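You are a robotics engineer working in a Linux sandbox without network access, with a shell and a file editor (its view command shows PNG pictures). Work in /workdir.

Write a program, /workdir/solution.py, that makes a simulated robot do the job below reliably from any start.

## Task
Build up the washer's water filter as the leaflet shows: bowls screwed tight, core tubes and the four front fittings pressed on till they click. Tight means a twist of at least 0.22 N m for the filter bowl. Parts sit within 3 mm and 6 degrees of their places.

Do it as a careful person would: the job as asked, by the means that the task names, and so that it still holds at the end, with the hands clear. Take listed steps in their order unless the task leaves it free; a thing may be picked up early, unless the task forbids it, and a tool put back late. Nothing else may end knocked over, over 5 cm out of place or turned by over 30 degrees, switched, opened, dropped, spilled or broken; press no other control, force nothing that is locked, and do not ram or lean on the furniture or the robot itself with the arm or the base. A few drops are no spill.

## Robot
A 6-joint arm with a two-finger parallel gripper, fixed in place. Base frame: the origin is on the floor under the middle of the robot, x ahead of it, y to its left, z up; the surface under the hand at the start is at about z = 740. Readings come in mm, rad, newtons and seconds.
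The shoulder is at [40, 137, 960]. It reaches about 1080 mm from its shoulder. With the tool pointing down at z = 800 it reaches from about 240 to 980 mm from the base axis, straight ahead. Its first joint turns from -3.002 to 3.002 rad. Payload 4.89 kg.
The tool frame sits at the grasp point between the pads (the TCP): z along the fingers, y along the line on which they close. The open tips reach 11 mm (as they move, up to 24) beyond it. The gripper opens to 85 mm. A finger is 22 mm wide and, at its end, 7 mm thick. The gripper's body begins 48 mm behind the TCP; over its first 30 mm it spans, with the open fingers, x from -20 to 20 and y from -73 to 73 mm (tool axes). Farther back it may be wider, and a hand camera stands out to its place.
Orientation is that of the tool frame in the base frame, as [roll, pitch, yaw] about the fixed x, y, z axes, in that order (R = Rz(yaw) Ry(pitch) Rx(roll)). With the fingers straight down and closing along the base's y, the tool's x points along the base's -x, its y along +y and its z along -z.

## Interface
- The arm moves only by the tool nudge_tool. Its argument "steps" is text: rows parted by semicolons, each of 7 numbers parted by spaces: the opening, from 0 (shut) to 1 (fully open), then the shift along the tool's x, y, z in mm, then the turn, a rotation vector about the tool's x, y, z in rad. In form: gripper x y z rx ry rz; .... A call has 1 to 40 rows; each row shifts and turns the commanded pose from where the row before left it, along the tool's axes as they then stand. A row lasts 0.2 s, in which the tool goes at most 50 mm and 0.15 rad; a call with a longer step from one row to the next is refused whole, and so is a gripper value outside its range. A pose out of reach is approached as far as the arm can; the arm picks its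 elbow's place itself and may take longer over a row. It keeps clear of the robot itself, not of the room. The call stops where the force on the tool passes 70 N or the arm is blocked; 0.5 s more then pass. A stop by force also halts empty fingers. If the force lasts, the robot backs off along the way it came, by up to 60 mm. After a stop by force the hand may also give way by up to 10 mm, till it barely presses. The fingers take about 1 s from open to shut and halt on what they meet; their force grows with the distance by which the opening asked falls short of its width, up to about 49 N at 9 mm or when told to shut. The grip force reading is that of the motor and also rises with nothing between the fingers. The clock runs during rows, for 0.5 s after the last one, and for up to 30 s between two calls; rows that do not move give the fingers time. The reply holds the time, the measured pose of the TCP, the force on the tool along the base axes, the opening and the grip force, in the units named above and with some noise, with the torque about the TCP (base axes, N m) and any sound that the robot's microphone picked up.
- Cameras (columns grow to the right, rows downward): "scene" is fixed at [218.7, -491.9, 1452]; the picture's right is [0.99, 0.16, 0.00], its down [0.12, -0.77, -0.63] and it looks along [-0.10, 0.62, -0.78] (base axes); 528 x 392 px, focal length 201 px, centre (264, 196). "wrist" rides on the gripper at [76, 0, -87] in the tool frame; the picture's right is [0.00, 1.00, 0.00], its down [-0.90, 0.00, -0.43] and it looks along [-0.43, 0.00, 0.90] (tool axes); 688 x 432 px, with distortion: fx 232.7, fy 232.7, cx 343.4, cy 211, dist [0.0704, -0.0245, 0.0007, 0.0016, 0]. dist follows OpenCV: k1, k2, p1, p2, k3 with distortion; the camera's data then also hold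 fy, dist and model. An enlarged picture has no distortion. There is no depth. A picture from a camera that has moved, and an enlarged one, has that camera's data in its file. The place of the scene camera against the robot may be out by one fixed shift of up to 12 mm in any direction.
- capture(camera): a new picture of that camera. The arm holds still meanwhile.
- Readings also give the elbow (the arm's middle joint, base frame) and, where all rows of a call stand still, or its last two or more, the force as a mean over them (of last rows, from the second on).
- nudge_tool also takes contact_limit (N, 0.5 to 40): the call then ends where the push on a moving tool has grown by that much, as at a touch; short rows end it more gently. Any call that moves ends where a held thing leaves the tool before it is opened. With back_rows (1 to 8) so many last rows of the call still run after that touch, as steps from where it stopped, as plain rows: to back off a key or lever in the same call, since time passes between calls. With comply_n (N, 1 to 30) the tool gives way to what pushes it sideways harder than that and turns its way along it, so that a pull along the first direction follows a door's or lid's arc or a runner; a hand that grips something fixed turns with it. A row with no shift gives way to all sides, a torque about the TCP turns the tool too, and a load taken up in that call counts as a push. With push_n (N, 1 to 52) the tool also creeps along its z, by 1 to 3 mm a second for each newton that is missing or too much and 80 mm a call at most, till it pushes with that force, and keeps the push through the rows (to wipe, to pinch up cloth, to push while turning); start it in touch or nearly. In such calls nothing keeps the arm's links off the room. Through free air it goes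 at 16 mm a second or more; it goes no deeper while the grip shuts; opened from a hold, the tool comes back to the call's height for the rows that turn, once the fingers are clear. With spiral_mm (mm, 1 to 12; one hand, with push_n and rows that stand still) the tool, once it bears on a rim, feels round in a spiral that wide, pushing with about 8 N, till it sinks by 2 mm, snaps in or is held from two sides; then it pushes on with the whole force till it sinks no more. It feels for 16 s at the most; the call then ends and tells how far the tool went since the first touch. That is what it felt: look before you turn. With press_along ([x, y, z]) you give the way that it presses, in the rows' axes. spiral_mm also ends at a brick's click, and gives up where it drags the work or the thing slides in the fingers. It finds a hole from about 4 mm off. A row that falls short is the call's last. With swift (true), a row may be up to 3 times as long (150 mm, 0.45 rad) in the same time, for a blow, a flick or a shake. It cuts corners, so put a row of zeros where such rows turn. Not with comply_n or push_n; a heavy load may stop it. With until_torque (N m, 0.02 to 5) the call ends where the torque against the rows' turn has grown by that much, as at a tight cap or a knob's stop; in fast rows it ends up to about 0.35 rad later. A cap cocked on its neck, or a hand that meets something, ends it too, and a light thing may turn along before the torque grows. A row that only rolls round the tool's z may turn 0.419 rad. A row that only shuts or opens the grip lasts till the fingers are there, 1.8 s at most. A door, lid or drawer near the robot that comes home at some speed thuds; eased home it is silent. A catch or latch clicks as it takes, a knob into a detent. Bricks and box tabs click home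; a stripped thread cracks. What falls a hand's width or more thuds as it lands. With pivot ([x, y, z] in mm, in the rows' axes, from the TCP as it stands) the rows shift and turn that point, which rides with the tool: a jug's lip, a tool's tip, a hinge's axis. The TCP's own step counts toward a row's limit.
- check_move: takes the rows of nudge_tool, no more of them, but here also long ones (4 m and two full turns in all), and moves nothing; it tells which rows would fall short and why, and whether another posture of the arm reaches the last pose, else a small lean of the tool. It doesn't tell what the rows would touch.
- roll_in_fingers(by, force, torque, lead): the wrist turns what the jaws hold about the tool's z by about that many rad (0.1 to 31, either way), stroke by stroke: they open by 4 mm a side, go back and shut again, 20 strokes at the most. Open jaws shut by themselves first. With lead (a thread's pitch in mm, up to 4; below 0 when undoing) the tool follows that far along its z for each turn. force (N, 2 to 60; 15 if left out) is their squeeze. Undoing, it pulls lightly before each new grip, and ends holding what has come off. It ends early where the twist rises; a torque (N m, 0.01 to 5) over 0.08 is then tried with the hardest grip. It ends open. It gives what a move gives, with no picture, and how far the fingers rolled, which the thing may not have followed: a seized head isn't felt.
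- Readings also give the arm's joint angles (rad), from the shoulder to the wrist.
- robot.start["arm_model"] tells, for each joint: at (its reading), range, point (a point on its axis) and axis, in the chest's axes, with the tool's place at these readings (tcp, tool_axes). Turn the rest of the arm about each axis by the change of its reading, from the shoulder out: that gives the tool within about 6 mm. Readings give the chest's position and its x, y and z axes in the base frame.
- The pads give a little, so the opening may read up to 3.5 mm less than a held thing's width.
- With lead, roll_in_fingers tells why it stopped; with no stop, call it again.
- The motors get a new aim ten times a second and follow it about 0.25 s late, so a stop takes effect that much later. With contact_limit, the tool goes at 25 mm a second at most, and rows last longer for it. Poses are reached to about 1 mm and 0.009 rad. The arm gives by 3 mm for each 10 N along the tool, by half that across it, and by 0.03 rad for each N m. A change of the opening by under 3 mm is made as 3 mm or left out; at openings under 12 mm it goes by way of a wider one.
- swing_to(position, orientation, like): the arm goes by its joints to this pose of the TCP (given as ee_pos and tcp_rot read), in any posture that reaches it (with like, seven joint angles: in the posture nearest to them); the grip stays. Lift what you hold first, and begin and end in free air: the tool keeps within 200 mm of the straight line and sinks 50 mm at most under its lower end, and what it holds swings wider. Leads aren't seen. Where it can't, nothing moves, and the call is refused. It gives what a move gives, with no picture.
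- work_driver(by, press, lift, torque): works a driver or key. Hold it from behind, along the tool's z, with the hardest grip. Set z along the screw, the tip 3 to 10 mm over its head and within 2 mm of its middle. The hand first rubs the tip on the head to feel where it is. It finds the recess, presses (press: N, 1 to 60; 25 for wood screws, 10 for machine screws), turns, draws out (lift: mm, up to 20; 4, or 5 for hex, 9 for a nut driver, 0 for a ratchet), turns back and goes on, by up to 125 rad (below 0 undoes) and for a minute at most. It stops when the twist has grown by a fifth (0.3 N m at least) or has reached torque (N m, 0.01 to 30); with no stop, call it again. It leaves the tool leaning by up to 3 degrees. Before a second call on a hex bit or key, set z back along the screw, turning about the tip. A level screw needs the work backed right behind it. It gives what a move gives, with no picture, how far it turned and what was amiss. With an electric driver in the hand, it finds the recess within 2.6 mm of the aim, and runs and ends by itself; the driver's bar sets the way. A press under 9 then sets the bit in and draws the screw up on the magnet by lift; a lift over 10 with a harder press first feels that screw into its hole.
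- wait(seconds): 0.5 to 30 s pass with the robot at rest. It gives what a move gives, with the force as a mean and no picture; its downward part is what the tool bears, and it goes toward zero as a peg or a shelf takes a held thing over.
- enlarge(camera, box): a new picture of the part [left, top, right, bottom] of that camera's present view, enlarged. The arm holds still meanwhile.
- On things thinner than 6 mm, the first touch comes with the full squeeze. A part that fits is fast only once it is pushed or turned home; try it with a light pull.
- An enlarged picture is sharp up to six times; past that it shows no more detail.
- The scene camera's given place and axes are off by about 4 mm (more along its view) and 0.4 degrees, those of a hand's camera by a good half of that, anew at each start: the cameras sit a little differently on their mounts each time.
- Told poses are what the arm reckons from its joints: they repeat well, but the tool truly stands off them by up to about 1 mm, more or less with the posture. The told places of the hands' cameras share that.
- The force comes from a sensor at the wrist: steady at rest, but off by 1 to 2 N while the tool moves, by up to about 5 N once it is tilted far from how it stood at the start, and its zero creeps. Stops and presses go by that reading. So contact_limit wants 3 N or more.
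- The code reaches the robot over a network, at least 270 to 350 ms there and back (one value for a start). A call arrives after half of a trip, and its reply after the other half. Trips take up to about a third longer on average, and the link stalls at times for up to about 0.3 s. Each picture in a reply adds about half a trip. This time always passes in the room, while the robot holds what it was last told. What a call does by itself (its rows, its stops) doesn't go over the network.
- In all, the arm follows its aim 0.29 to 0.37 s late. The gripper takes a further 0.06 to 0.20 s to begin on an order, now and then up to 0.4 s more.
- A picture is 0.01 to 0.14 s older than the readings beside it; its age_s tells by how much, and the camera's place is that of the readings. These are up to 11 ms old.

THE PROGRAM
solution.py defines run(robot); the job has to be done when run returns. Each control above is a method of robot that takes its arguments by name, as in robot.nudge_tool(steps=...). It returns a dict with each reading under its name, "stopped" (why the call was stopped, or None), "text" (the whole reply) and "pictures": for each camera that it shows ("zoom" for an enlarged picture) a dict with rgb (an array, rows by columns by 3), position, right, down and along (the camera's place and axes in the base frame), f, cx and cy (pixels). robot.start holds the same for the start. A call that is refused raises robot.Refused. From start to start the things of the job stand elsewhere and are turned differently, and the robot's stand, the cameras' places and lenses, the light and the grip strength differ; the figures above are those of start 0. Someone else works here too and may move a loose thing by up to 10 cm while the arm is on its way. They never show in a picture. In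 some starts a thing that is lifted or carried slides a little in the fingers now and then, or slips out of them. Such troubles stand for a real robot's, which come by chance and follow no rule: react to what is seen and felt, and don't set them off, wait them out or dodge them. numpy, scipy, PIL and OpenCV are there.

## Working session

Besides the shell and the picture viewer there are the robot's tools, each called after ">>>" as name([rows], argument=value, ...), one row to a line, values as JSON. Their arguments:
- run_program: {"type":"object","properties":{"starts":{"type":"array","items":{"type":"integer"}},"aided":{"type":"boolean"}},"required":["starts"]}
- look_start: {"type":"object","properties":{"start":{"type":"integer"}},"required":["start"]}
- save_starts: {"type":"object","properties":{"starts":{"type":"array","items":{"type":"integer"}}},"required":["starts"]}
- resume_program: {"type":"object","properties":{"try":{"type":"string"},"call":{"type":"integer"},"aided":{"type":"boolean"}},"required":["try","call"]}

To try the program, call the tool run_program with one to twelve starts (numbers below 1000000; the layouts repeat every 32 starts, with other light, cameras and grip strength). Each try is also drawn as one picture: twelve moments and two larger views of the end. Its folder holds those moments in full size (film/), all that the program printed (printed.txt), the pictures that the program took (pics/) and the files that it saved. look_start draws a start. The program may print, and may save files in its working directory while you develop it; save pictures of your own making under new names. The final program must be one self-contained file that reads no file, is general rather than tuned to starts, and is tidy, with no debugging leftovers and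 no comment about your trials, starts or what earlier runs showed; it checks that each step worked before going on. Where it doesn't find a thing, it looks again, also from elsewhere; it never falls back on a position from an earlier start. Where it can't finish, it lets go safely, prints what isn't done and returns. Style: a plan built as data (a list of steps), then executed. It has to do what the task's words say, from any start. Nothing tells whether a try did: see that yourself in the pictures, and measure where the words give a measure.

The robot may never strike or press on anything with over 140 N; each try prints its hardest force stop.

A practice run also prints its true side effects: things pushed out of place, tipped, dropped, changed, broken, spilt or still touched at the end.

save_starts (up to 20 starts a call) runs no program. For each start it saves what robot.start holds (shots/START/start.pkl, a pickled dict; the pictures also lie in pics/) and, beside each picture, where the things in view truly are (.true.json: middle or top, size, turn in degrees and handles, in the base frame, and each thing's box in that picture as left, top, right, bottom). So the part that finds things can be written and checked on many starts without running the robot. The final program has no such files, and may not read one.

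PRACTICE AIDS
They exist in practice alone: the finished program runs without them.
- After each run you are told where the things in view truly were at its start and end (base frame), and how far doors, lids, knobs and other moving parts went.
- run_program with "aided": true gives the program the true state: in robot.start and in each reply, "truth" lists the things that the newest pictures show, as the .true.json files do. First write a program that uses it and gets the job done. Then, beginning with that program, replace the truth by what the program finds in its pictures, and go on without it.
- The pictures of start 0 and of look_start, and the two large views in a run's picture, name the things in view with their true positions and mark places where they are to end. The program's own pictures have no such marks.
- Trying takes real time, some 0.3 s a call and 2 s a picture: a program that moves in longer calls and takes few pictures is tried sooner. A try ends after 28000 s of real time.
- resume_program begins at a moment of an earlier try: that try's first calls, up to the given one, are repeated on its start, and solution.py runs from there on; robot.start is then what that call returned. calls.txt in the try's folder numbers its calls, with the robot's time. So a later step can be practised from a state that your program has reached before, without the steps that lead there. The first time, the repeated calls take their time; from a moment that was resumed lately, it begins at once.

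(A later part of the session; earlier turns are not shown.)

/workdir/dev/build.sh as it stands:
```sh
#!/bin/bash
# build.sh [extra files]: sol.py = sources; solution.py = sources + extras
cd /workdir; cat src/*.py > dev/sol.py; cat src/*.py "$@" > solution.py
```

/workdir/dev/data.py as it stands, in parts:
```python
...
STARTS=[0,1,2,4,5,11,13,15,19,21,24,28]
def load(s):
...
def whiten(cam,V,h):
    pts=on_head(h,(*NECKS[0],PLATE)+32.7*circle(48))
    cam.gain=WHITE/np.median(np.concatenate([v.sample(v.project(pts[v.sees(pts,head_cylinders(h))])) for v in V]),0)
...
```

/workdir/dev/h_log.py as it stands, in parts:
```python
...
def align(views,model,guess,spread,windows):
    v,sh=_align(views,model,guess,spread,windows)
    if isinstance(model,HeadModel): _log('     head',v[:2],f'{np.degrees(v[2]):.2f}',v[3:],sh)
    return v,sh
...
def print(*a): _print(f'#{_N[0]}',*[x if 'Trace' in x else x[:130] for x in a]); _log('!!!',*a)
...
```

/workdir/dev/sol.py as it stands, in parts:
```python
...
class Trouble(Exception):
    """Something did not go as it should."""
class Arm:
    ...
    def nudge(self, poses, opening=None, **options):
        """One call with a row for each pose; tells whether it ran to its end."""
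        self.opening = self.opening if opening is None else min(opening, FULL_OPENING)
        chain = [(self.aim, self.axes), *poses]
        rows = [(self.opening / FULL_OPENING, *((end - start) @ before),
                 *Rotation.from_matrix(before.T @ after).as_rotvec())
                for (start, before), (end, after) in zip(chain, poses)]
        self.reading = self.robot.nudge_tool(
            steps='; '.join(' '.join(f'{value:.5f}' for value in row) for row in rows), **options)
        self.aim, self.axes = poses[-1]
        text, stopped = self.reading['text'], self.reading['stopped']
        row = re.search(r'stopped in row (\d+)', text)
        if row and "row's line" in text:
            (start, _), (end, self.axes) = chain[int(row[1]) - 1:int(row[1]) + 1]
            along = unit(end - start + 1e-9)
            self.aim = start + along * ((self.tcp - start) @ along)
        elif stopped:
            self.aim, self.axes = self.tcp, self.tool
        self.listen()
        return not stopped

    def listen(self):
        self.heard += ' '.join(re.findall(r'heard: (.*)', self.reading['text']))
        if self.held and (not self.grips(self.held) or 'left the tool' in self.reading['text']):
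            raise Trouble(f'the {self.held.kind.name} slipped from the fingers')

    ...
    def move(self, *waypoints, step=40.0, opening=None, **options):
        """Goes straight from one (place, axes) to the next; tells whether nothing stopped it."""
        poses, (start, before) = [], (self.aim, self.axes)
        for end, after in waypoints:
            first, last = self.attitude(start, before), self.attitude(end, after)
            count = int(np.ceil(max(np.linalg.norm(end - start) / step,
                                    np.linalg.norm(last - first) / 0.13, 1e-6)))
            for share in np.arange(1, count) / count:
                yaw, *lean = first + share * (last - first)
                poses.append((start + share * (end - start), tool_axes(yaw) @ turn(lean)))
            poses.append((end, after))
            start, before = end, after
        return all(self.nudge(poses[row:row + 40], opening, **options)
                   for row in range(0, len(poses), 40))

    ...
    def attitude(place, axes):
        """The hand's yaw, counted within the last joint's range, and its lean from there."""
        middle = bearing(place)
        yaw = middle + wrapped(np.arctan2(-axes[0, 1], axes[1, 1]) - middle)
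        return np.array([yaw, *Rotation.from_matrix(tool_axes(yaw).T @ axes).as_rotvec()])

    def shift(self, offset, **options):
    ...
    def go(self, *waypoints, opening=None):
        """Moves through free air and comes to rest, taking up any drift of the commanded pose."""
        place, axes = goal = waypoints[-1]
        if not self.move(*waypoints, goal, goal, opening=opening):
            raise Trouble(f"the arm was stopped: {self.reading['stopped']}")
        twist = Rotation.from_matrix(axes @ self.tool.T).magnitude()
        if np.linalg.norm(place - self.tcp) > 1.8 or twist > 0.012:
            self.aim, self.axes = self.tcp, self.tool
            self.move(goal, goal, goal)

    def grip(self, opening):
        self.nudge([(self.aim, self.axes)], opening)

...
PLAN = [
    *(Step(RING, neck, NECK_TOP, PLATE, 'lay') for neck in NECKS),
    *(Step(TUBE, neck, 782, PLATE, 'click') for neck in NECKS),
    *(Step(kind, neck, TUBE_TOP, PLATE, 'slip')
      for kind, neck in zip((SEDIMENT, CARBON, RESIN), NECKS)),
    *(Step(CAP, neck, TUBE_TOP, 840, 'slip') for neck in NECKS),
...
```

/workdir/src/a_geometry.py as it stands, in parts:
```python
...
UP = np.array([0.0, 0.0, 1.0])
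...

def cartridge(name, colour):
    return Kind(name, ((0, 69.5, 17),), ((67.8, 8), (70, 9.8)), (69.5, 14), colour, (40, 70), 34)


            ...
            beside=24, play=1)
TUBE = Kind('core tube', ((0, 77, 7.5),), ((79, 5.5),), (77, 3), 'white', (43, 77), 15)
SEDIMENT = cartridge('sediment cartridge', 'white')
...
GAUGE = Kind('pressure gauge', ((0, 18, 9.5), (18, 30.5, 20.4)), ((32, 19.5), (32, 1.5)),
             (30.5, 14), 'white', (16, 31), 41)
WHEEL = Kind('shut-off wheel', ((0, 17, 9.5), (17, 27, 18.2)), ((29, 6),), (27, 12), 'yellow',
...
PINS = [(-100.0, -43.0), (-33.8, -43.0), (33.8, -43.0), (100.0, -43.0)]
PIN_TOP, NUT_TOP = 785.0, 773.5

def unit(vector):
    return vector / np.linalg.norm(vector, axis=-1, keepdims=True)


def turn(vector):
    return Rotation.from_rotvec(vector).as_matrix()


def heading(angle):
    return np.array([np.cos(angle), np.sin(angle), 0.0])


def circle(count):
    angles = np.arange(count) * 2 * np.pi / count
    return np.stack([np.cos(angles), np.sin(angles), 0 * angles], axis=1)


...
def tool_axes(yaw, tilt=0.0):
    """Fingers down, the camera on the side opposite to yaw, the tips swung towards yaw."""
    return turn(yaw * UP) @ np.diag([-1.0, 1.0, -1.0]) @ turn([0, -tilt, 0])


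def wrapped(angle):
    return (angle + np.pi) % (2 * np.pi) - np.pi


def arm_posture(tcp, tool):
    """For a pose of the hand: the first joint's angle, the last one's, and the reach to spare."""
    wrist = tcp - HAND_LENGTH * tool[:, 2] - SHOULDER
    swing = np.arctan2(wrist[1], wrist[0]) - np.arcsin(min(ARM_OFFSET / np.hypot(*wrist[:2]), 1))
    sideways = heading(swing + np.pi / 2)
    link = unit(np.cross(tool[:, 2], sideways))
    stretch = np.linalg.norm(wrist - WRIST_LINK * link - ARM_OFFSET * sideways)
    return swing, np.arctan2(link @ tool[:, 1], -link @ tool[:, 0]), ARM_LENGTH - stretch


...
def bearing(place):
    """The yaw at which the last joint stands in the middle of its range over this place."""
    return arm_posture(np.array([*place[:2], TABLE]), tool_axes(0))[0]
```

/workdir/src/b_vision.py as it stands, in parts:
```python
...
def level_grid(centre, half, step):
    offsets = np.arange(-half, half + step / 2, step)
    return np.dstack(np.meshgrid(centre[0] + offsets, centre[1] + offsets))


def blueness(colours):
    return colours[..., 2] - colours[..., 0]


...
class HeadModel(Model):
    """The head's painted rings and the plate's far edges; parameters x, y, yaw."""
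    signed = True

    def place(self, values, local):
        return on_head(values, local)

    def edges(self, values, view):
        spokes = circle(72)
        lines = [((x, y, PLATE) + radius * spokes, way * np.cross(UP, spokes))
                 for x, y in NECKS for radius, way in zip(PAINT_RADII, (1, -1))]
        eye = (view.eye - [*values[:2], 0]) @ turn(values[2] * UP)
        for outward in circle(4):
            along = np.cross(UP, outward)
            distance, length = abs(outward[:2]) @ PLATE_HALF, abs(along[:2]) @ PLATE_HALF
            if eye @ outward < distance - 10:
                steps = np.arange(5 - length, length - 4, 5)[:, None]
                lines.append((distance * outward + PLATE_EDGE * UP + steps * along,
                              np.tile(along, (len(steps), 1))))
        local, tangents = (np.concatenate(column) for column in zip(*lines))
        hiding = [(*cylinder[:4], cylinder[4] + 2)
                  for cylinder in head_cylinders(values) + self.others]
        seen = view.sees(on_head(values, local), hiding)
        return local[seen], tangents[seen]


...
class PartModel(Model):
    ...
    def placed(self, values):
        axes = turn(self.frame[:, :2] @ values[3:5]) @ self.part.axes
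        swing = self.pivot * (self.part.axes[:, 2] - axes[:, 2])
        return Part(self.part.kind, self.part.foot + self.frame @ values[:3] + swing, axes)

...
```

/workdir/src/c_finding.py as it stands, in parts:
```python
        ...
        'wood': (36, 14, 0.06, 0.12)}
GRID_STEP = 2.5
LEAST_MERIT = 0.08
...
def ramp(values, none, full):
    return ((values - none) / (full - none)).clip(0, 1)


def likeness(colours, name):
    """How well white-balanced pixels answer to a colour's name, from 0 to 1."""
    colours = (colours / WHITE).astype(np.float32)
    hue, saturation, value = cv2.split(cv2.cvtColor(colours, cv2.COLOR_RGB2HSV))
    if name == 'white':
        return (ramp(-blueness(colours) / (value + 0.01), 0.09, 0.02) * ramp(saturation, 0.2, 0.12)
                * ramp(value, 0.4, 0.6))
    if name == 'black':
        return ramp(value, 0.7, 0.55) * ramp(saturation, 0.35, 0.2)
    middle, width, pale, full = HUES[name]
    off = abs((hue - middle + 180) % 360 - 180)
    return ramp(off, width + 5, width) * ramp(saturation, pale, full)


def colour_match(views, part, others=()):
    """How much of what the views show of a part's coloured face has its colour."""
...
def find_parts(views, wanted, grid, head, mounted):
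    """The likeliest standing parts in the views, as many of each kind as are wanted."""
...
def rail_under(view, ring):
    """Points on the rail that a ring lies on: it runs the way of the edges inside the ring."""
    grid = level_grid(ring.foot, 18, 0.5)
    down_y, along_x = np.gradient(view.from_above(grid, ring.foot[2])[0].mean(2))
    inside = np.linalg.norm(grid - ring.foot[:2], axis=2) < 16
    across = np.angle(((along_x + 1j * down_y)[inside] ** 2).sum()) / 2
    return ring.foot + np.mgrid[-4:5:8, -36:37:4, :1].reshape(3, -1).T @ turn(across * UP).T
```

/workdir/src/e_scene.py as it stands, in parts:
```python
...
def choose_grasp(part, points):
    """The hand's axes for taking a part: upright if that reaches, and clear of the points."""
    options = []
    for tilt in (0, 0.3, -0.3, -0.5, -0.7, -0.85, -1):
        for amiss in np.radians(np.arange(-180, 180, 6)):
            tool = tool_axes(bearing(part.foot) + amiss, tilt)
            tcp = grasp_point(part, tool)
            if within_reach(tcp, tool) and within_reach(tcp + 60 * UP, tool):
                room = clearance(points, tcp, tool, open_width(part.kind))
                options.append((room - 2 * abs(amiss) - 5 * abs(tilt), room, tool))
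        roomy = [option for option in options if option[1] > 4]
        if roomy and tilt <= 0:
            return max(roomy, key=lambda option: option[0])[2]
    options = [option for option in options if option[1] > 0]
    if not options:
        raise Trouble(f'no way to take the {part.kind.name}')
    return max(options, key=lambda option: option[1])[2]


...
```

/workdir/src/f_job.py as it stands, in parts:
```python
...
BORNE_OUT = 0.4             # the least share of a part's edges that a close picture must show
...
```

```bash
cd /workdir && cat src/f_job.py
```

```text
# --------------------------------------------------------------------- the job

TIGHT = 0.35                # N m; the task asks for 0.22 at least
HARDEST_PUSH = 54.0
BORNE_OUT = 0.4             # the least share of a part's edges that a close picture must show
CLOSE_WINDOWS = (4, 3, 2, 1.5, 1, 0.7)


class Job:
    def __init__(self, robot, plan):
        self.arm, self.scene, self.plan = Arm(robot), Scene(), plan

    # ---- getting about

    def travel(self, place, axes, opening=None):
        """Goes to a pose in free air, over everything that stands on the way."""
        arm = self.arm
        hanging = 25 if arm.held is None else 20 + arm.tcp[2] - arm.in_hand().foot[2]
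        height = self.scene.tallest(arm.aim, place) + hanging + 20
        if opening not in (None, arm.opening) and arm.aim[2] < height:
            arm.go(*way_up(arm.aim, arm.axes, height))
        arm.go(*way_up(arm.aim, arm.axes, height), *way_up(place, axes, height)[::-1],
               (place, axes), opening=opening)

    def lower(self, depth, step):
        """Goes down by depth at the most; tells whether it touched something."""
        return depth > 0.2 and not self.arm.shift(-depth * UP, step=step, contact_limit=4)

    # ---- looking

    def find_head(self):
        """Finds the head, and calibrates the camera's mount and white on it."""
        for azimuth in (0.4, 0, 0.8, -0.4, 1.2):
            self.travel(SHOULDER + 650 * heading(azimuth) + 90 * UP, tool_axes(azimuth),
                        FULL_OPENING)
            pose, score = spot_head(self.arm.look())
            if score > 0.45 and self.calibrate(pose):
                return
        raise Trouble('the filter head was not found')

    def calibrate(self, pose):
        camera, middle, views = self.arm.camera, bearing(pose), []
        for *offset, yaw in ((0, 0, 950, -2.1), (0, 0, 880, -1.05), (0, -100, 950, 0),
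                             (-60, 100, 950, 0), (50, 0, 950, 0), (0, 0, 880, 1.05),
                             (0, 0, 950, 2.1)):
            self.arm.go((on_head((*pose[:2], middle), offset), tool_axes(middle + yaw)))
            views.append(self.arm.look(head_surroundings(pose)))
        camera.correction = np.zeros(6)
        values, shares = align(views, MountModel(camera), [*pose, *camera.correction],
                               (10, 10, 0.1, 4, 4, 4, 0.008, 0.008, 0.008),
                               (10, 8, 6, 4, 3, 2, 1, 0.7, 0.7))
        if not np.median(shares) > 0.6:
            return False
        self.scene.head = values[:3]
        paint = on_head(values, (*NECKS[0], PLATE) + np.mean(PAINT_RADII) * circle(48))
        whites = [view.sample(view.project(paint))[view.sees(paint, self.scene.cylinders())]
                  for view in views]
        camera.gain = (WHITE / np.median(np.concatenate(whites), axis=0)).astype(np.float32)
        return True

    def track_head(self):
        """Measures the head anew from where the hand is: it lies loose on the table."""
        scene = self.scene
        view = self.arm.look(head_surroundings(scene.head))
        parts = scene.parts() + ([self.arm.in_hand()] if self.arm.held else [])
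        model = HeadModel(cylinder for part in parts for cylinder in part.cylinders)
        for windows in ((2, 1.5, 1, 0.7), (12, 8, 6, 4, 3, 2, 1, 0.7)):
            pose, (share,) = align([view], model, scene.head, (5, 5, 0.04), windows)
            if share > 0.6:
                scene.head = pose
                return
        raise Trouble('the head is not where it was')

    def survey(self, sideways=0.0):
        """Looks over the table from three arcs and notes every part that is still to go on."""
        scene, views = self.scene, []
        middle = np.arctan2(*(scene.head[:2] - SHOULDER[:2])[::-1]) + sideways
        for distance, tilt, sweep in ((560, 0, np.linspace(0.6, -0.6, 5)),
                                      (710, 0.15, np.linspace(-0.7, 0.7, 6)),
                                      (850, 0.35, np.linspace(0.5, -0.6, 6))):
            for azimuth in middle + sweep:
                self.travel(SHOULDER + distance * heading(azimuth) + 30 * UP,
                            tool_axes(azimuth, tilt), FULL_OPENING)
                views.append(self.arm.look())
        grid = level_grid(scene.head, 560, GRID_STEP)
        wanted = [step.kind for step in self.plan if step not in scene.mounted]
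        scene.loose = find_parts(views, wanted, grid, scene.head,
                                 [scene.in_place(step) for step in scene.mounted])
        scene.bare = bare_places(views, grid)

    def refit_loose(self, part, view):
        """Updates a loose part from a close view, which must bear it out."""
        fitted, share = fit_part([view], part, self.scene.cylinders(besides=part),
                                 (4, 4, 0.1, *RIGID), CLOSE_WINDOWS)
        if not share > BORNE_OUT:
            raise Trouble(f'the {part.kind.name} is not where it was')
        part.foot = fitted.foot

    def check_neighbours(self, view):
        for part in self.scene.loose:
            fitted, share = fit_part([view], part, self.scene.cylinders(besides=part),
                                     (2, 2, 1, *RIGID), (2, 1.5, 1))
            whole = view.sees(part.surroundings(3), self.scene.cylinders(besides=part)).mean() > 0.9
            if whole and share < 0.33:
                raise Trouble(f'the {part.kind.name} is not where it was')

    def refit_held(self):
        """Measures how the part sits in the fingers; it may have slid down in them."""
        arm, part = self.arm, self.arm.in_hand()
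        sliding = part.moved(-12 * UP, np.eye(3))
        view = arm.look(np.concatenate([part.surroundings(8), sliding.surroundings(8)]))
        fits = [fit_part([view], part.moved(slide * arm.tool[:, 2], np.eye(3)), (),
                         (part.kind.play, 2 * part.kind.play, 3, 0.003, 0.003), CLOSE_WINDOWS[1:],
                         frame=arm.tool, pivot=np.mean(part.kind.grip))
                for slide in (0, 5, 10, 15, 20)]
        part, share = max(fits, key=lambda fit: np.nan_to_num(fit[1]))
        if not share > BORNE_OUT:
            raise Trouble(f'the {part.kind.name} sits askew in the fingers')
        arm.held = part.relative_to(arm.tcp, arm.tool)

    def inspect(self, step):
        """How high the step's part stands on its place; None if it is not seen there."""
        scene = self.scene
        scene.mounted = [other for other in scene.mounted if other is not step] + [step]
        top = max(step.home + step.kind.height, step.entry) + 10
        for offset in ((0, 0, 40), (40, 0, 70), (-40, 0, 70)):
            axes = self.axes_over(step)
            self.travel(scene.in_place(step, top).foot + offset @ turn(scene.head[2] * UP).T, axes)
            self.track_head()
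            view = self.arm.look(scene.in_place(step, step.home + 6).surroundings(14))
            fits = [fit_part([view], scene.in_place(step, height), scene.cylinders(besides=step),
                             (step.kind.play, step.kind.play, 3, *RIGID), CLOSE_WINDOWS[1:])
                    for height in step.home + np.array([0, 8, 16])]
            part, share = max(fits, key=lambda fit: np.nan_to_num(fit[1]))
            if share > BORNE_OUT and (step.kind is TUBE or colour_match([view], part) > 0.1):
                return part.foot[2]
        scene.mounted.remove(step)
        return None

    def axes_over(self, step, angle=0.0):
        """Upright axes of the hand over a place, with the camera before the head if it can be."""
        part, points = self.scene.in_place(step), self.scene.obstacles(besides=step)
        points = points[(np.linalg.norm(points[:, :2] - part.foot[:2], axis=1) > 35)
                        & (points[:, 2] > NECK_TOP + 5)]
        options = []
        for amiss in sorted(np.radians(np.arange(-180, 180, 5)), key=abs):
            tool = tool_axes(self.scene.head[2] + np.pi / 2 + angle + amiss)
            tcp = grasp_point(part, tool)
            if abs(arm_posture(tcp, tool)[1]) < ROLL_LIMIT - 0.05:
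                room = clearance(points, tcp, tool, step.kind.width + 10)
                options.append((min(room, 6) - 2 * abs(amiss), tool))
        return max(options, key=lambda option: option[0])[1]

    # ---- taking and putting down

    def fetch(self, step):
        """Takes a part for this step with the hand upright, first bringing it nearer if need be."""
        scene = self.scene
        for sideways in (0, 0.12, -0.12):
            if not any(part.kind is step.kind for part in scene.loose):
                self.survey(sideways)
        parts = [part for part in scene.loose if part.kind is step.kind]
        if not parts:
            raise Trouble(f'no {step.kind.name} was found')
        part = min(parts, key=lambda part: np.linalg.norm(part.foot[:2] - SHOULDER[:2]))
        self.take(part)
        if self.arm.axes[2, 2] > -0.999:
            self.take(self.put_down())

    def take(self, part):
        """Grips a loose part and lifts it, from another side if the fingers meet something."""
        arm, scene = self.arm, self.scene
        part.foot[2] = min(levels(part.kind), key=lambda level: abs(level - part.foot[2]))
        for _ in range(4):
            self.hover(part)
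            if self.close_on(part):
                scene.loose.remove(part)
                arm.shift(25 * UP, step=8)
                return
            tips = [(0, side * (arm.opening / 2 + 4), fingertip(arm.opening)) for side in (-1, 1)]
            scene.fixtures.append(arm.tcp + tips @ arm.tool.T)
            arm.shift(headroom(part.kind) * UP, step=8)
        raise Trouble(f'the fingers do not get at the {part.kind.name}')

    def hover(self, part):
        """Brings the open fingers just over a loose part, looking at it on the way."""
        arm, kind, scene = self.arm, part.kind, self.scene
        tool = choose_grasp(part, scene.obstacles(besides=part))
        grasp = grasp_point(part, tool)
        height = max(grasp[2] + headroom(kind) + 40, scene.tallest(grasp, grasp) + 45)
        self.travel(*way_up(grasp, tool, height)[-1], open_width(kind))
        view = arm.look()
        self.refit_loose(part, view)
        self.check_neighbours(view)
        if abs(part.foot[2] - RAIL) < 2:
            scene.fixtures.append(rail_under(view, part))
            tool = choose_grasp(part, scene.obstacles(besides=part))
            self.travel(*way_up(grasp_point(part, tool), tool, height)[-1])
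        if not arm.move((grasp_point(part, tool) + headroom(kind) * UP, tool), step=5,
                        contact_limit=4):
            raise Trouble(f'something is in the way over the {kind.name}')
        self.refit_loose(part, arm.look(part.surroundings(14)))

    def close_on(self, part):
        """Goes down round the part and shuts the fingers; tells whether they hold it."""
        arm, kind = self.arm, part.kind
        grasp = grasp_point(part, arm.axes)
        arm.move((np.array([*grasp[:2], arm.aim[2]]), arm.axes))
        if self.lower(arm.aim[2] - grasp[2], step=3):
            if arm.tcp[2] > grasp[2] + 3:
                return False
            grasp[2] = arm.tcp[2] + fingertip(kind.width) - fingertip(arm.opening)
        self.refit_loose(part, arm.look(part.surroundings(10)))
        arm.shift(np.array([*grasp_point(part, arm.tool)[:2], grasp[2]]) - arm.tcp, step=3)
        return arm.clasp(part)

    def put_down(self):
        """Stands the held part on a free place of the table; gives it as it stands there."""
        arm, place = self.arm, self.scene.free_place(self.arm.tcp)
        axes = turn((bearing(place) - bearing(arm.tcp)) * UP) @ arm.axes
        self.travel(place + 35 * UP - axes @ arm.held.foot, axes)
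        if not self.lower(40, step=2):
            raise Trouble('the table was not felt')
        part = Part(arm.held.kind, np.array([*arm.in_hand().foot[:2], TABLE]))
        self.let_go(open_width(part.kind))
        self.scene.loose.append(part)
        arm.shift(headroom(part.kind) * UP, step=8)
        return part

    def let_go(self, opening):
        """Eases off until the hand bears on nothing, and opens it."""
        arm = self.arm
        if np.linalg.norm(arm.aim - arm.tcp) > 1.5:
            arm.move((arm.tcp + 0.1 * (arm.aim - arm.tcp), arm.axes), step=4)
        arm.held = None
        arm.grip(opening)

    # ---- mounting

    def line_up(self, step, gap):
        """Measures head and held part, and holds the part's foot a gap over its entry."""
        self.refit_held()
        self.track_head()
        self.centre(step, step.entry + gap)

    def centre(self, step, height):
        for _ in range(2):
            error = self.scene.in_place(step, height).foot - self.arm.in_hand().foot
            if np.linalg.norm(error[:2]) > 0.4 or abs(error[2]) > 1:
                if not self.arm.shift(error, step=4, contact_limit=4):
                    return

    def bring(self, step):
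        """Carries the held part over its place and lowers it until it rests."""
        arm, axes = self.arm, self.axes_over(step)
        self.travel(self.scene.in_place(step, step.entry + 32).foot - axes @ arm.held.foot, axes)
        self.line_up(step, 4)
        arm.heard = ''
        if step.fastening == 'lay':
            self.line_up(step, 4)
            if not self.lower(10, step=1):
                raise Trouble('the neck was not felt')
            self.centre(step, arm.in_hand().foot[2])
            return
        for feel_round in (False, True):
            if feel_round:
                arm.shift((step.entry + 12 - min(arm.in_hand().foot[2], step.entry)) * UP, step=4)
                self.line_up(step, 3)
            if self.slide_on(step):
                return
        arm.rest(3, push_n=8, spiral_mm=3)
        if not self.slide_on(step):
            raise Trouble(f'the {step.kind.name} does not go onto its place')

    def slide_on(self, step):
        """Lowers the part, slowly at each rim, until it rests; tells whether it got past them."""
        last_rim = NECK_TOP if step.fastening == 'screw' else step.entry
        stages = [(step.entry - 4, 1.2), (step.home + 5, 4), (step.home - 3, 1.2)]
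        if step.fastening == 'screw':
            stages[1] = (last_rim + 3, 4)
        enough = last_rim - 1.5 if step.fastening == 'screw' else step.home + 5
        for height, pace in stages:
            while self.lower((before := self.arm.in_hand().foot[2]) - height, pace):
                reached = self.arm.in_hand().foot[2]
                if reached < enough or before - reached < 1:
                    return reached < enough
        return True

    def press(self, force, depth):
        """Pushes down in short steps, giving way sideways, until a click, a force or a depth."""
        arm = self.arm
        unloaded, start = arm.force, arm.tcp[2]
        while 'snap' not in arm.heard and arm.force[2] < force and start - arm.tcp[2] < depth:
            sideways = (0.12 * (arm.force - unloaded)[:2]).clip(-1, 1)
            if not arm.shift(np.array([*sideways, -2]), step=1.2):
                break

    def screw(self):
        """Turns the bowl that is between the fingers down its thread until it is tight."""
        for _ in range(3):
            self.arm.roll(by=24, force=25, torque=TIGHT, lead=3)
            if 'torque asked' in self.arm.reading['text']:
                return True
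        return False

    def fasten(self, step):
        """Fastens the held part and leaves it; tells whether the fastening was felt to take."""
        arm, fast = self.arm, True
        if step.fastening == 'click':
            self.press(HARDEST_PUSH, depth=8)
            fast = 'snap' in arm.heard
        elif step.fastening == 'slip':
            self.press(8, depth=6)
        self.let_go(step.kind.width + 8)
        self.scene.mounted.append(step)
        if step.fastening == 'screw':
            fast = self.screw()
        arm.shift(headroom(step.kind) * UP, step=8)
        return self.push_ring_down(step) if step.fastening == 'lay' else fast

    def press_from_above(self, step, height):
        """Presses on a part's top with the shut fingertips; tells whether it clicked."""
        arm = self.arm
        top = self.scene.in_place(step, height + step.kind.height + fingertip(0)).foot
        self.travel(top + 15 * UP, self.axes_over(step), 0)
        arm.heard = ''
        self.lower(20, step=2)
        self.press(HARDEST_PUSH, depth=height - step.home + 4)
        arm.shift(30 * UP, step=8)
        return 'snap' in arm.heard

    def push_ring_down(self, step):
        """Strokes a ring down its neck with both fingertips; tells whether they got down."""
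        arm, opening = self.arm, 2 * NECK_RADIUS + 2.5
        home = self.scene.in_place(step, step.home + 4 + fingertip(opening)).foot
        for angle in np.radians((0, 90, 45, -45)):
            self.travel(home + 35 * UP, self.axes_over(step, angle), opening)
            for _ in range(3):
                self.lower(arm.aim[2] - home[2] + 1, step=2)
                if arm.tcp[2] < home[2] + 2:
                    arm.shift(35 * UP, step=8)
                    return True
                self.press(7, depth=3)
            arm.shift(20 * UP, step=8)
        return False

    def take_hold(self, step, height):
        """Grips a part that stands on its place again."""
        arm, part, axes = self.arm, self.scene.in_place(step, height), self.axes_over(step)
        grasp = grasp_point(part, axes)
        self.travel(grasp + headroom(step.kind) * UP, axes, step.kind.width + 10)
        if self.lower(headroom(step.kind), step=3) and arm.tcp[2] > grasp[2] + 3:
            raise Trouble(f'the fingers met something beside the {step.kind.name}')
        if not arm.clasp(part):
            raise Trouble(f'the fingers did not close on the {step.kind.name}')
        self.scene.mounted.remove(step)

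    def advance(self, step, height):
        """Mounts a part, or has another go at one that stands at this height on its place."""
        if height is None:
            self.fetch(step)
        elif step.fastening == 'lay':
            return self.push_ring_down(step)
        elif step.fastening == 'click':
            return self.press_from_above(step, height)
        else:
            self.take_hold(step, height)
        if height is None or step.fastening == 'slip':
            self.bring(step)
        return self.fasten(step)

    def carry_out(self, step):
        """Does one step and checks it; tells whether it is done."""
        height, fast, troubled = None, False, False
        for _ in range(8):
            try:
                if troubled:
                    height, troubled = self.recover(step), False
                fast = self.advance(step, height) or (fast and height is not None)
                height = self.inspect(step)
                if height is None:
                    raise Trouble(f'the {step.kind.name} is not on its place')
                if fast and height < step.home + 3:
                    return True
                print(f'{step}: not home yet')
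            except Trouble as trouble:
                print(f'{step}: {trouble}')
                troubled = True
        return False

    def make_safe(self):
        """Backs off upwards and puts down whatever the hand still holds."""
        arm = self.arm
        held, arm.held = arm.held, None
        arm.shift(20 * UP, step=5)
        if held and arm.grips(held):
            arm.held = held
            self.put_down()

    def recover(self, step):
        """Frees the hand and finds everything anew; gives the height of a part on its place."""
        self.make_safe()
        self.stand_off()
        try:
            self.track_head()
        except Trouble:
            self.scene.head = spot_head(self.arm.look())[0]
            self.track_head()
        height = self.inspect(step)
        self.survey()
        return height

    def stand_off(self):
        head = self.scene.head
        self.travel(np.array([*head[:2], 1000]), tool_axes(bearing(head)), FULL_OPENING)


def head_surroundings(pose):
    return on_head(pose, [(x, y, PLATE) for x in (-145, 145) for y in (-78, 78)])
```

```bash
cd /workdir && cat dev/data.py dev/resume.py dev/seg.py && ls dev runs | head -80
```

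```text
import sys,pickle,time,glob; sys.path.insert(0,'/workdir/dev')
import sol
from sol import *
np.set_printoptions(precision=2,suppress=True,linewidth=170)
STARTS=[0,1,2,4,5,11,13,15,19,21,24,28]
def load(s):
    S,D,T=pickle.load(open(f'/workdir/runs/022_start{s}/data.pkl','rb'))
    cam=Camera(S); V={k:[View(cam,p,r) for t,r,p in D if t==k] for k in('spot','cal','survey')}
    try: x=np.load(f'/tmp/cal{s}.npy'); cam.correction=x[3:]
    except OSError:
        g,_=spot_head(V['spot'][0])
        x,sup=align(V['cal'],MountModel(cam),[*g,0,0,0,0,0,0],[10,10,.1,4,4,4,.008,.008,.008],(10,8,6,4,3,2,1,.7,.7)); np.save(f'/tmp/cal{s}.npy',x)
    U=[]
    for t in T:
        if not any(u['name']==t['name'] and np.linalg.norm(np.subtract(u['centre'],t['centre']))<20 for u in U): U.append(t)
    return cam,V,x[:3],U
def save(name,ims,cols):
    ims=[np.clip(i,0,255).astype(np.uint8) for i in ims]; ims=[np.dstack([i]*3) if i.ndim==2 else i for i in ims]
    h=max(i.shape[0] for i in ims); w=max(i.shape[1] for i in ims)
    ims=[np.pad(i,((0,h-i.shape[0]),(0,w-i.shape[1]),(0,0))) for i in ims]
    while len(ims)%cols: ims.append(ims[0]*0)
    cv2.imwrite(name,np.vstack([np.hstack(ims[i:i+cols]) for i in range(0,len(ims),cols)])[...,::-1])
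K=[RING,TUBE,SEDIMENT,CARBON,RESIN,CAP,BOWL,GAUGE,WHEEL,INLET,OUTLET]; KN={k.name:k for k in K}
def whiten(cam,V,h):
    pts=on_head(h,(*NECKS[0],PLATE)+32.7*circle(48))
    cam.gain=WHITE/np.median(np.concatenate([v.sample(v.project(pts[v.sees(pts,head_cylinders(h))])) for v in V]),0)
def load_close(s):
    S,D=pickle.load(open(f'/workdir/runs/023_start{s}/data.pkl','rb'))
    cam=Camera(S); V={}
    for t,r,p in D: V.setdefault(t,[]).append(View(cam,p,r)); V[t][-1].raw=p['rgb']
    g,_=spot_head(V.pop('spot')[0]); C=V.pop('cal')
    x,sup=align(C,MountModel(cam),[*g,0,0,0,0,0,0],[10,10,.1,4,4,4,.008,.008,.008],(10,8,6,4,3,2,1,.7,.7)); whiten(cam,C,x)
    return V
def draw(v,model,values,crop=True,size=300,raw=None):
    im=np.ascontiguousarray(getattr(v,'raw',v.image)).astype(np.uint8).copy()
    L,_=model.edges(values,v); px=v.project(model.place(values,L))
    if not len(px): return im[:size,:size]
    c=(px.min(0)+px.max(0))/2; h=(px.max(0)-px.min(0)).max()*.62; k=size/2/h
    im=cv2.warpAffine(im,np.array([[k,0,size/2-k*c[0]],[0,k,size/2-k*c[1]]]),(size,size),flags=cv2.INTER_CUBIC)
    for u,w in (px-c)*k+size/2: cv2.circle(im,(int(u*16),int(w*16)),14,(255,0,255),-1,cv2.LINE_AA,4)
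    return im
def load_run(run,who=None):
    """views of a logged run: list of (call, who, View, log lines that follow)"""
    import json,re
    d=f'/workdir/runs/{run}/'; s=int(run.split('start')[1])
    _,V=pickle.load(open(d+'views.pkl','rb')); fs=sorted(glob.glob(d+'pics/*_zoom.png'),key=lambda f:int(f.split('/')[-1].split('_')[0]))
    js=json.load(open(d+'pics/000_wrist.json')); L=open(d+'log.txt').read().split('\n')
    looks=[i for i,l in enumerate(L) if re.match(r'#\d+ look',l)]; out=[]
    import os,copy
    if os.path.exists(d+'states.pkl'):
        st=next(iter(pickle.load(open(d+'states.pkl','rb')).values())); c0=Camera.__new__(Camera)
        for k,v in st['cam'].items(): setattr(c0,k,np.array(v))
    else: c0=Camera(pickle.load(open(f'/workdir/shots/{s}/start.pkl','rb')))
    for (n,tcp,op,cor,gain),f,i in zip(V,fs[len(fs)-len(looks):],looks):
        w=L[i].split()[2]; rest=[]
        for l in L[i+1:]:
            if l[:1]=='#': break
            rest.append(l)
        if who and not who(n,w,rest): continue
        cam=copy.copy(c0); cam.correction,cam.gain=cor,gain
        p=json.load(open(f[:-3]+'json')); p['rgb']=cv2.imread(f)[...,::-1]
        v=View(cam,p,{'ee_pos':tcp,'opening':op}); v.raw=p['rgb']; out.append((n,w,v,rest))
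    return out
"""resume.py run call body.py : solution.py = sources + log + state + body (defines test(job))"""
import sys,pickle,os,subprocess,base64,zlib,numpy as np
sys.path.insert(0,'/workdir/dev')
run,call,body=sys.argv[1],int(sys.argv[2]),sys.argv[3]
subprocess.run(['/workdir/dev/build.sh','dev/h_log.py'])
import sol
d=f'/workdir/runs/{run}/'
if os.path.exists(d+'states.pkl'):
    S=pickle.load(open(d+'states.pkl','rb')); st=S[call]
else:
    s=int(run.split('start')[1]); start=pickle.load(open(f'/workdir/shots/{s}/start.pkl','rb'))
    cam=sol.Camera(start); head,V=pickle.load(open(d+'views.pkl','rb')); cam.correction,cam.gain=V[-1][3],V[-1][4]
    for l in open(d+'log.txt'):
        if l[0]=='#' and int(l[1:].split()[0])>call: break
        if l.startswith('     head'):
            w=l.replace('[',' ').replace(']',' ').split(); head=np.array([float(w[1]),float(w[2]),np.radians(float(w[3]))])
    st=dict(cam={k:np.array(v).tolist() for k,v in vars(cam).items()},head=head.tolist(),mounted=[],loose=[],held=None,bare=[],opening=None,extra={})
blob=base64.b64encode(zlib.compress(pickle.dumps(st))).decode()
open('/workdir/solution.py','a').write(f'''
import base64,zlib
_ST=pickle.loads(zlib.decompress(base64.b64decode("{blob}")))
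def _cam(s,start):
    for k,v in _ST['cam'].items(): setattr(s,k,np.array(v))
    s.gain=s.gain.astype(np.float32)
Camera.__init__=_cam
def run(robot):
    _N[0]={call}; r=_R(robot); job=Job(r,PLAN); K={{s.kind.name:s.kind for s in PLAN}}
    p=lambda q:Part(K[q[0]],np.array(q[1]),np.array(q[2]))
    sc=job.scene; sc.head=np.array(_ST['head']); sc.mounted=[PLAN[i] for i in _ST['mounted']]; sc.loose=[p(q) for q in _ST['loose']]
    sc.bare=np.array(_ST['bare']).reshape(-1,2); job.arm.held=_ST['held'] and p(_ST['held']); vars(sc).update(_ST['extra'])
    if _ST['opening'] is not None: job.arm.opening=_ST['opening']
    try: test(job)
    except Exception: print(traceback.format_exc()[-900:])
    pickle.dump(_S,open('states.pkl','wb'))
'''+open(body).read())
import sys,re
run,a,b=sys.argv[1],int(sys.argv[2]),int(sys.argv[3]); pat=sys.argv[4] if len(sys.argv)>4 else ''
n=0; grp=[]; out=[]
def flush():
    if grp: out.append(max(grp,key=lambda l:float(re.search(r'share (\S+)',l)[1].replace('nan','0')))); grp.clear()
for l in open(f'/workdir/runs/{run}/log.txt'):
    l=l.rstrip()
    if l[:1]=='#': n=int(l[1:].split()[0])
    if not a<=n<=b: continue
    if re.search(r'fit ~?(refit_held|inspect)',l): grp.append(l); continue
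    flush()
    if re.search(r's travel|<travel|^#\d+ look',l) and 'stopped' not in l: continue
    out.append(l)
flush()
for l in out:
    if re.search(pat,l): print(re.sub(r'<\S+','',re.sub(r' +',' ',l))[:230])
dev:
base.py
base2.py
base3.py
build.sh
data.py
h_close.py
h_log.py
h_survey.py
mont.py
resume.py
seg.py
seg.sh
sol.py
stats.py
vis.py

runs:
002_start1
004_start0
005_start0
006_start0
007_start0
008_start0
009_start0
010_start0
011_start0
012_start0
013_start0
013_start2
013_start3
013_start4
013_start5
013_start6
014_start0
015_start0
016_start0
017_start0
018_start0
019_start0
020_start0
021_start1
021_start2
021_start3
021_start4
021_start5
021_start6
022_start0
022_start1
022_start11
022_start13
022_start15
022_start19
022_start2
022_start21
022_start24
022_start28
022_start4
022_start5
023_start0
023_start21
024_start0
024_start4
025_start0
025_start1
025_start19
025_start21
025_start4
025_start5
026_start19
027_start19
027_start2
027_start4
027_start7
028_start19
029_start19
030_start19
030_start4
```

```bash
cd /workdir && cp -r src /tmp/src_bak030 && python - <<'E'
import re
def sub(f,a,b):
    s=open(f).read(); assert s.count(a)==1,(f,a,s.count(a)); open(f,'w').write(s.replace(a,b))
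# 1
sub('src/c_finding.py',"np.mgrid[-4:5:8, -36:37:4, :1]","np.mgrid[-3:4:6, -36:37:4, :1]")
sub('src/e_scene.py',"""        roomy = [option for option in options if option[1] > 4]
        if roomy and tilt <= 0:""","""        roomy = [option for option in options if option[1] > 2]
        if roomy and tilt <= 0:""")
# 2
sub('src/c_finding.py',"""        text, stopped = self.reading['text'], self.reading['stopped']
""","""        text = self.reading['text']
        stopped = self.reading['stopped'] or 'out of reach' in text
""")
sub('src/c_finding.py',"""        elif stopped:
            self.aim, self.axes = self.tcp, self.tool
        self.listen()
""","""        if stopped and not "row's line" in text or np.linalg.norm(self.aim - self.tcp) > 25:
            self.aim, self.axes, stopped = self.tcp, self.tool, True
        self.listen()
""".replace('not "row\'s line" in text','"row\'s line" not in text'))
sub('src/c_finding.py',"tool_axes(yaw) @ turn(lean)))","turn(lean) @ tool_axes(yaw)))")
sub('src/c_finding.py',"""        middle = bearing(place)
        yaw = middle + wrapped(np.arctan2(-axes[0, 1], axes[1, 1]) - middle)
        return np.array([yaw, *Rotation.from_matrix(tool_axes(yaw).T @ axes).as_rotvec()])
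""","""        middle, lean = bearing(place), swing(-UP, axes[:, 2])
        closing = axes[:, 1] @ turn(lean)
        return np.array([middle + wrapped(np.arctan2(-closing[0], closing[1]) - middle), *lean])
""")
sub('src/a_geometry.py',"""def heading(angle):""",'''def swing(start, end):
    """The rotation vector of the shortest turn from one direction to another."""
    axis = np.cross(start, end) + (1e-9, 0, 0)
    return unit(axis) * np.arctan2(np.linalg.norm(axis), start @ end)


def heading(angle):''')
s=open('src/a_geometry.py').read()
s=s.replace("    swing = np.arctan2(wrist[1]","    first = np.arctan2(wrist[1]").replace("heading(swing + np.pi / 2)","heading(first + np.pi / 2)").replace("return swing, np.arctan2","return first, np.arctan2")
open('src/a_geometry.py','w').write(s)
s=open('src/b_vision.py').read()
s=s.replace("        swing = self.pivot","        sway = self.pivot").replace("values[:3] + swing, axes","values[:3] + sway, axes")
open('src/b_vision.py','w').write(s)
sub('src/c_finding.py',"""            raise Trouble(f"the arm was stopped: {self.reading['stopped']}")
""","""            raise Trouble(f"the arm was stopped: {self.reading['stopped'] or 'out of reach'}")
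""")
sub('src/c_finding.py',"""            self.move(goal, goal, goal)
""","""            self.move(goal, goal, goal)
        if np.linalg.norm(place - self.tcp) > 5:
            raise Trouble('the arm did not get where it was sent')
""")
sub('src/f_job.py',"""grasp[2]]) - arm.tcp, step=3)
""","""grasp[2]]) - arm.tcp, step=3,
                  contact_limit=6)
""")
# 3
sub('src/f_job.py',"""        for windows in ((2, 1.5, 1, 0.7), (12, 8, 6, 4, 3, 2, 1, 0.7)):
            pose, (share,) = align([view], model, scene.head, (5, 5, 0.04), windows)
            if share > 0.6:
                scene.head = pose
                return
        raise Trouble('the head is not where it was')
""","""        fits = [align([view], model, scene.head, (5, 5, 0.04), windows)
                for windows in ((2, 1.5, 1, 0.7), (12, 8, 6, 4, 3, 2, 1, 0.7))]
        pose, (share,) = max(fits, key=lambda fit: np.nan_to_num(fit[1][0]))
        if not share > BORNE_OUT:
            raise Trouble('the head is not where it was')
        scene.head = pose
""")
sub('src/b_vision.py',"""        local, tangents = (np.concatenate(column) for column in zip(*lines))
        hiding = [""","""        for pin in PINS:
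            for outward in circle(6):
                side, along = (*pin, NUT_TOP) + NUT_FLAT * outward, np.cross(outward, UP)
                if (eye - side) @ outward < 0:
                    steps = np.arange(-3, 4, 2)[:, None]
                    lines.append((side + steps * along, np.tile(along, (len(steps), 1))))
        local, tangents = (np.concatenate(column) for column in zip(*lines))
        hiding = [""")
sub('src/b_vision.py',"""The head's painted rings and the plate's far edges;""","""The head's painted rings and the far edges of plate and nuts;""")
sub('src/a_geometry.py',"PIN_TOP, NUT_TOP = 785.0, 773.5","PIN_TOP, NUT_TOP, NUT_FLAT = 785.0, 773.5, 9.5")
# 4
sub('src/c_finding.py',"""    if name == 'white':
        return (ramp(-blueness(colours) / (value + 0.01), 0.09, 0.02) * ramp(saturation, 0.2, 0.12)
                * ramp(value, 0.4, 0.6))
    if name == 'black':
        return ramp(value, 0.7, 0.55) * ramp(saturation, 0.35, 0.2)
""","""    if name in WHITES:
        return (ramp(-blueness(colours) / (value + 0.01), 0.09, 0.02) * ramp(saturation, 0.2, 0.12)
                * ramp(value, *WHITES[name]))
    if name == 'black':
        return ramp(value, 0.85, 0.65) * ramp(saturation, 0.35, 0.2)
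""")
sub('src/c_finding.py',"GRID_STEP = 2.5","WHITES = {'pale': (0.4, 0.6), 'white': (0.68, 0.88)}\nGRID_STEP = 2.5")
sub('src/a_geometry.py',"(77, 3), 'white'","(77, 3), 'pale'")
sub('src/a_geometry.py',"(30.5, 14), 'white'","(30.5, 14), 'pale'")
E
dev/build.sh dev/h_log.py; cat > /tmp/t_find.py <<'E'
import sys; sys.path.insert(0,'/workdir/dev')
from data import *
for s in STARTS:
    cam,V,h,U=load(s); whiten(cam,V['cal'],h)
    t=time.time(); F=find_parts(V['survey'],[st.kind for st in PLAN],level_grid(h,560,GRID_STEP),h,[])
    bad=[]
    for p in F:
        c=[u for u in U if u['name']==p.kind.name]
        if c:
            d=min(np.linalg.norm(np.subtract(u['centre'][:2],p.foot[:2])) for u in c)
            if d>3: bad.append((p.kind.name,round(d)))
    print(s,len(F),bad,round(time.time()-t),[ (p.kind.name[:4],round(float(colour_match(V['survey'],p)),2)) for p in F if 'cartridge' in p.kind.name and 'cap' not in p.kind.name],flush=True)
E
python /tmp/t_find.py
```

```text
0 18 [] 12 [('carb', 0.92), ('sedi', 1.0), ('resi', 0.81)]
1 19 [] 12 [('carb', 0.84), ('resi', 0.9), ('sedi', 1.0)]
2 19 [] 11 [('resi', 0.99), ('carb', 0.97), ('sedi', 0.95)]
4 19 [] 12 [('carb', 1.0), ('resi', 1.0), ('sedi', 1.0)]
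5 19 [] 12 [('carb', 1.0), ('resi', 0.87), ('sedi', 1.0)]
11 19 [] 12 [('carb', 0.97), ('resi', 1.0), ('sedi', 1.0)]
13 19 [] 11 [('carb', 1.0), ('resi', 1.0), ('sedi', 1.0)]
15 19 [] 12 [('carb', 0.92), ('resi', 0.86), ('sedi', 1.0)]
19 19 [] 11 [('carb', 1.0), ('resi', 0.69), ('sedi', 1.0)]
21 19 [] 12 [('resi', 0.91), ('carb', 1.0), ('sedi', 1.0)]
24 18 [] 12 [('carb', 1.0), ('resi', 1.0), ('sedi', 1.0)]
28 18 [] 12 [('carb', 0.9), ('resi', 1.0), ('sedi', 1.0)]Traceback (most recent call last):
  File "<stdin>", line 10, in <module>
  File "<stdin>", line 3, in sub
AssertionError: ('src/c_finding.py', "        text, stopped = self.reading['text'], self.reading['stopped']\n", 0)
```

```bash
cd /workdir && cat > dev/ed.py <<'E'
import glob
def sub(a,b):
    hits=[f for f in sorted(glob.glob('/workdir/src/*.py')) for _ in range(open(f).read().count(a))]
    assert len(hits)==1,(a,hits)
    s=open(hits[0]).read(); open(hits[0],'w').write(s.replace(a,b))
def between(a,z,b):
    """replace from the start of a up to (not including) z"""
    hits=[f for f in sorted(glob.glob('/workdir/src/*.py')) for _ in range(open(f).read().count(a))]
    assert len(hits)==1,(a,hits)
    s=open(hits[0]).read(); i=s.index(a); j=s.index(z,i+len(a)) if z else len(s)
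    open(hits[0],'w').write(s[:i]+b+s[j:])
E
cd dev && python - <<'E'
from ed import *
sub("""        text, stopped = self.reading['text'], self.reading['stopped']
""","""        text = self.reading['text']
        stopped = self.reading['stopped'] or 'out of reach' in text
""")
sub("""        elif stopped:
            self.aim, self.axes = self.tcp, self.tool
        self.listen()
""","""        elif stopped or np.linalg.norm(self.aim - self.tcp) > 25:
            self.aim, self.axes, stopped = self.tcp, self.tool, True
        self.listen()
""")
sub("tool_axes(yaw) @ turn(lean)))","turn(lean) @ tool_axes(yaw)))")
sub("""        middle = bearing(place)
        yaw = middle + wrapped(np.arctan2(-axes[0, 1], axes[1, 1]) - middle)
        return np.array([yaw, *Rotation.from_matrix(tool_axes(yaw).T @ axes).as_rotvec()])
""","""        middle, lean = bearing(place), swing(-UP, axes[:, 2])
        closing = axes[:, 1] @ turn(lean)
        return np.array([middle + wrapped(np.arctan2(-closing[0], closing[1]) - middle), *lean])
""")
sub("and its lean from there.","and its lean from upright.")
sub("""def heading(angle):""",'''def swing(start, end):
    """The rotation vector of the shortest turn from one direction to another."""
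    axis = np.cross(start, end) + (1e-9, 0, 0)
    return unit(axis) * np.arctan2(np.linalg.norm(axis), start @ end)


def heading(angle):''')
sub("    swing = np.arctan2(wrist[1]","    first = np.arctan2(wrist[1]"); sub("heading(swing + np.pi / 2)","heading(first + np.pi / 2)"); sub("return swing, np.arctan2","return first, np.arctan2")
sub("        swing = self.pivot","        sway = self.pivot"); sub("values[:3] + swing, axes","values[:3] + sway, axes")
sub("""            raise Trouble(f"the arm was stopped: {self.reading['stopped']}")
""","""            raise Trouble(f"the arm was stopped: {self.reading['stopped'] or 'out of reach'}")
""")
sub("""            self.move(goal, goal, goal)
""","""            self.move(goal, goal, goal)
        if np.linalg.norm(place - self.tcp) > 5:
            raise Trouble('the arm did not get where it was sent')
""")
sub("""grasp[2]]) - arm.tcp, step=3)
""","""grasp[2]]) - arm.tcp, step=3,
                  contact_limit=6)
""")
sub("""        for windows in ((2, 1.5, 1, 0.7), (12, 8, 6, 4, 3, 2, 1, 0.7)):
            pose, (share,) = align([view], model, scene.head, (5, 5, 0.04), windows)
            if share > 0.6:
                scene.head = pose
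                return
        raise Trouble('the head is not where it was')
""","""        fits = [align([view], model, scene.head, (5, 5, 0.04), windows)
                for windows in ((2, 1.5, 1, 0.7), (12, 8, 6, 4, 3, 2, 1, 0.7))]
        pose, (share,) = max(fits, key=lambda fit: np.nan_to_num(fit[1][0]))
        if not share > BORNE_OUT:
            raise Trouble('the head is not where it was')
        scene.head = pose
""")
sub("""        local, tangents = (np.concatenate(column) for column in zip(*lines))
        hiding = [""","""        for pin in PINS:
            for outward in circle(6):
                side, along = (*pin, NUT_TOP) + NUT_FLAT * outward, np.cross(outward, UP)
                if (eye - side) @ outward < 0:
                    steps = np.arange(-3, 4, 2)[:, None]
                    lines.append((side + steps * along, np.tile(along, (len(steps), 1))))
        local, tangents = (np.concatenate(column) for column in zip(*lines))
        hiding = [""")
sub("""The head's painted rings and the plate's far edges;""","""The head's painted rings and the far edges of plate and nuts;""")
sub("PIN_TOP, NUT_TOP = 785.0, 773.5","PIN_TOP, NUT_TOP, NUT_FLAT = 785.0, 773.5, 9.5")
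sub("""    if name == 'white':
        return (ramp(-blueness(colours) / (value + 0.01), 0.09, 0.02) * ramp(saturation, 0.2, 0.12)
                * ramp(value, 0.4, 0.6))
    if name == 'black':
        return ramp(value, 0.7, 0.55) * ramp(saturation, 0.35, 0.2)
""","""    if name in WHITES:
        return (ramp(-blueness(colours) / (value + 0.01), 0.09, 0.02) * ramp(saturation, 0.2, 0.12)
                * ramp(value, *WHITES[name]))
    if name == 'black':
        return ramp(value, 0.85, 0.65) * ramp(saturation, 0.35, 0.2)
""")
sub("GRID_STEP = 2.5","WHITES = {'pale': (0.4, 0.6), 'white': (0.68, 0.88)}\nGRID_STEP = 2.5")
sub("(77, 3), 'white'","(77, 3), 'pale'")
sub("(30.5, 14), 'white'","(30.5, 14), 'pale'")
E
cd ..; dev/build.sh dev/h_log.py; sed -i 's/print(s,len(F),bad,/print(s,len(F),[k.name for k in K if sum(p.kind is k for p in F)<sum(t.kind is k for t in PLAN)],bad,/' /tmp/t_find.py; rm -f /tmp/cal*.npy; python /tmp/t_find.py
```

```text
0 18 ['filter bowl'] [] 13 [('carb', 1.0), ('sedi', 1.0), ('resi', 0.81)]
1 19 [] [] 12 [('carb', 1.0), ('resi', 0.9), ('sedi', 1.0)]
2 19 [] [] 11 [('resi', 0.99), ('sedi', 0.95), ('carb', 1.0)]
4 19 [] [] 11 [('carb', 1.0), ('resi', 1.0), ('sedi', 1.0)]
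5 19 [] [] 11 [('carb', 1.0), ('resi', 0.87), ('sedi', 1.0)]
11 19 [] [] 12 [('carb', 1.0), ('resi', 1.0), ('sedi', 1.0)]
13 19 [] [] 12 [('carb', 1.0), ('resi', 1.0), ('sedi', 1.0)]
15 19 [] [] 11 [('carb', 0.99), ('resi', 0.86), ('sedi', 1.0)]
19 19 [] [] 11 [('carb', 1.0), ('resi', 0.69), ('sedi', 1.0)]
21 19 [] [] 11 [('resi', 0.91), ('carb', 1.0), ('sedi', 1.0)]
24 19 [] [] 12 [('carb', 1.0), ('resi', 1.0), ('sedi', 1.0)]
28 18 ['core tube'] [] 11 [('carb', 1.0), ('resi', 1.0), ('sedi', 1.0)]
```

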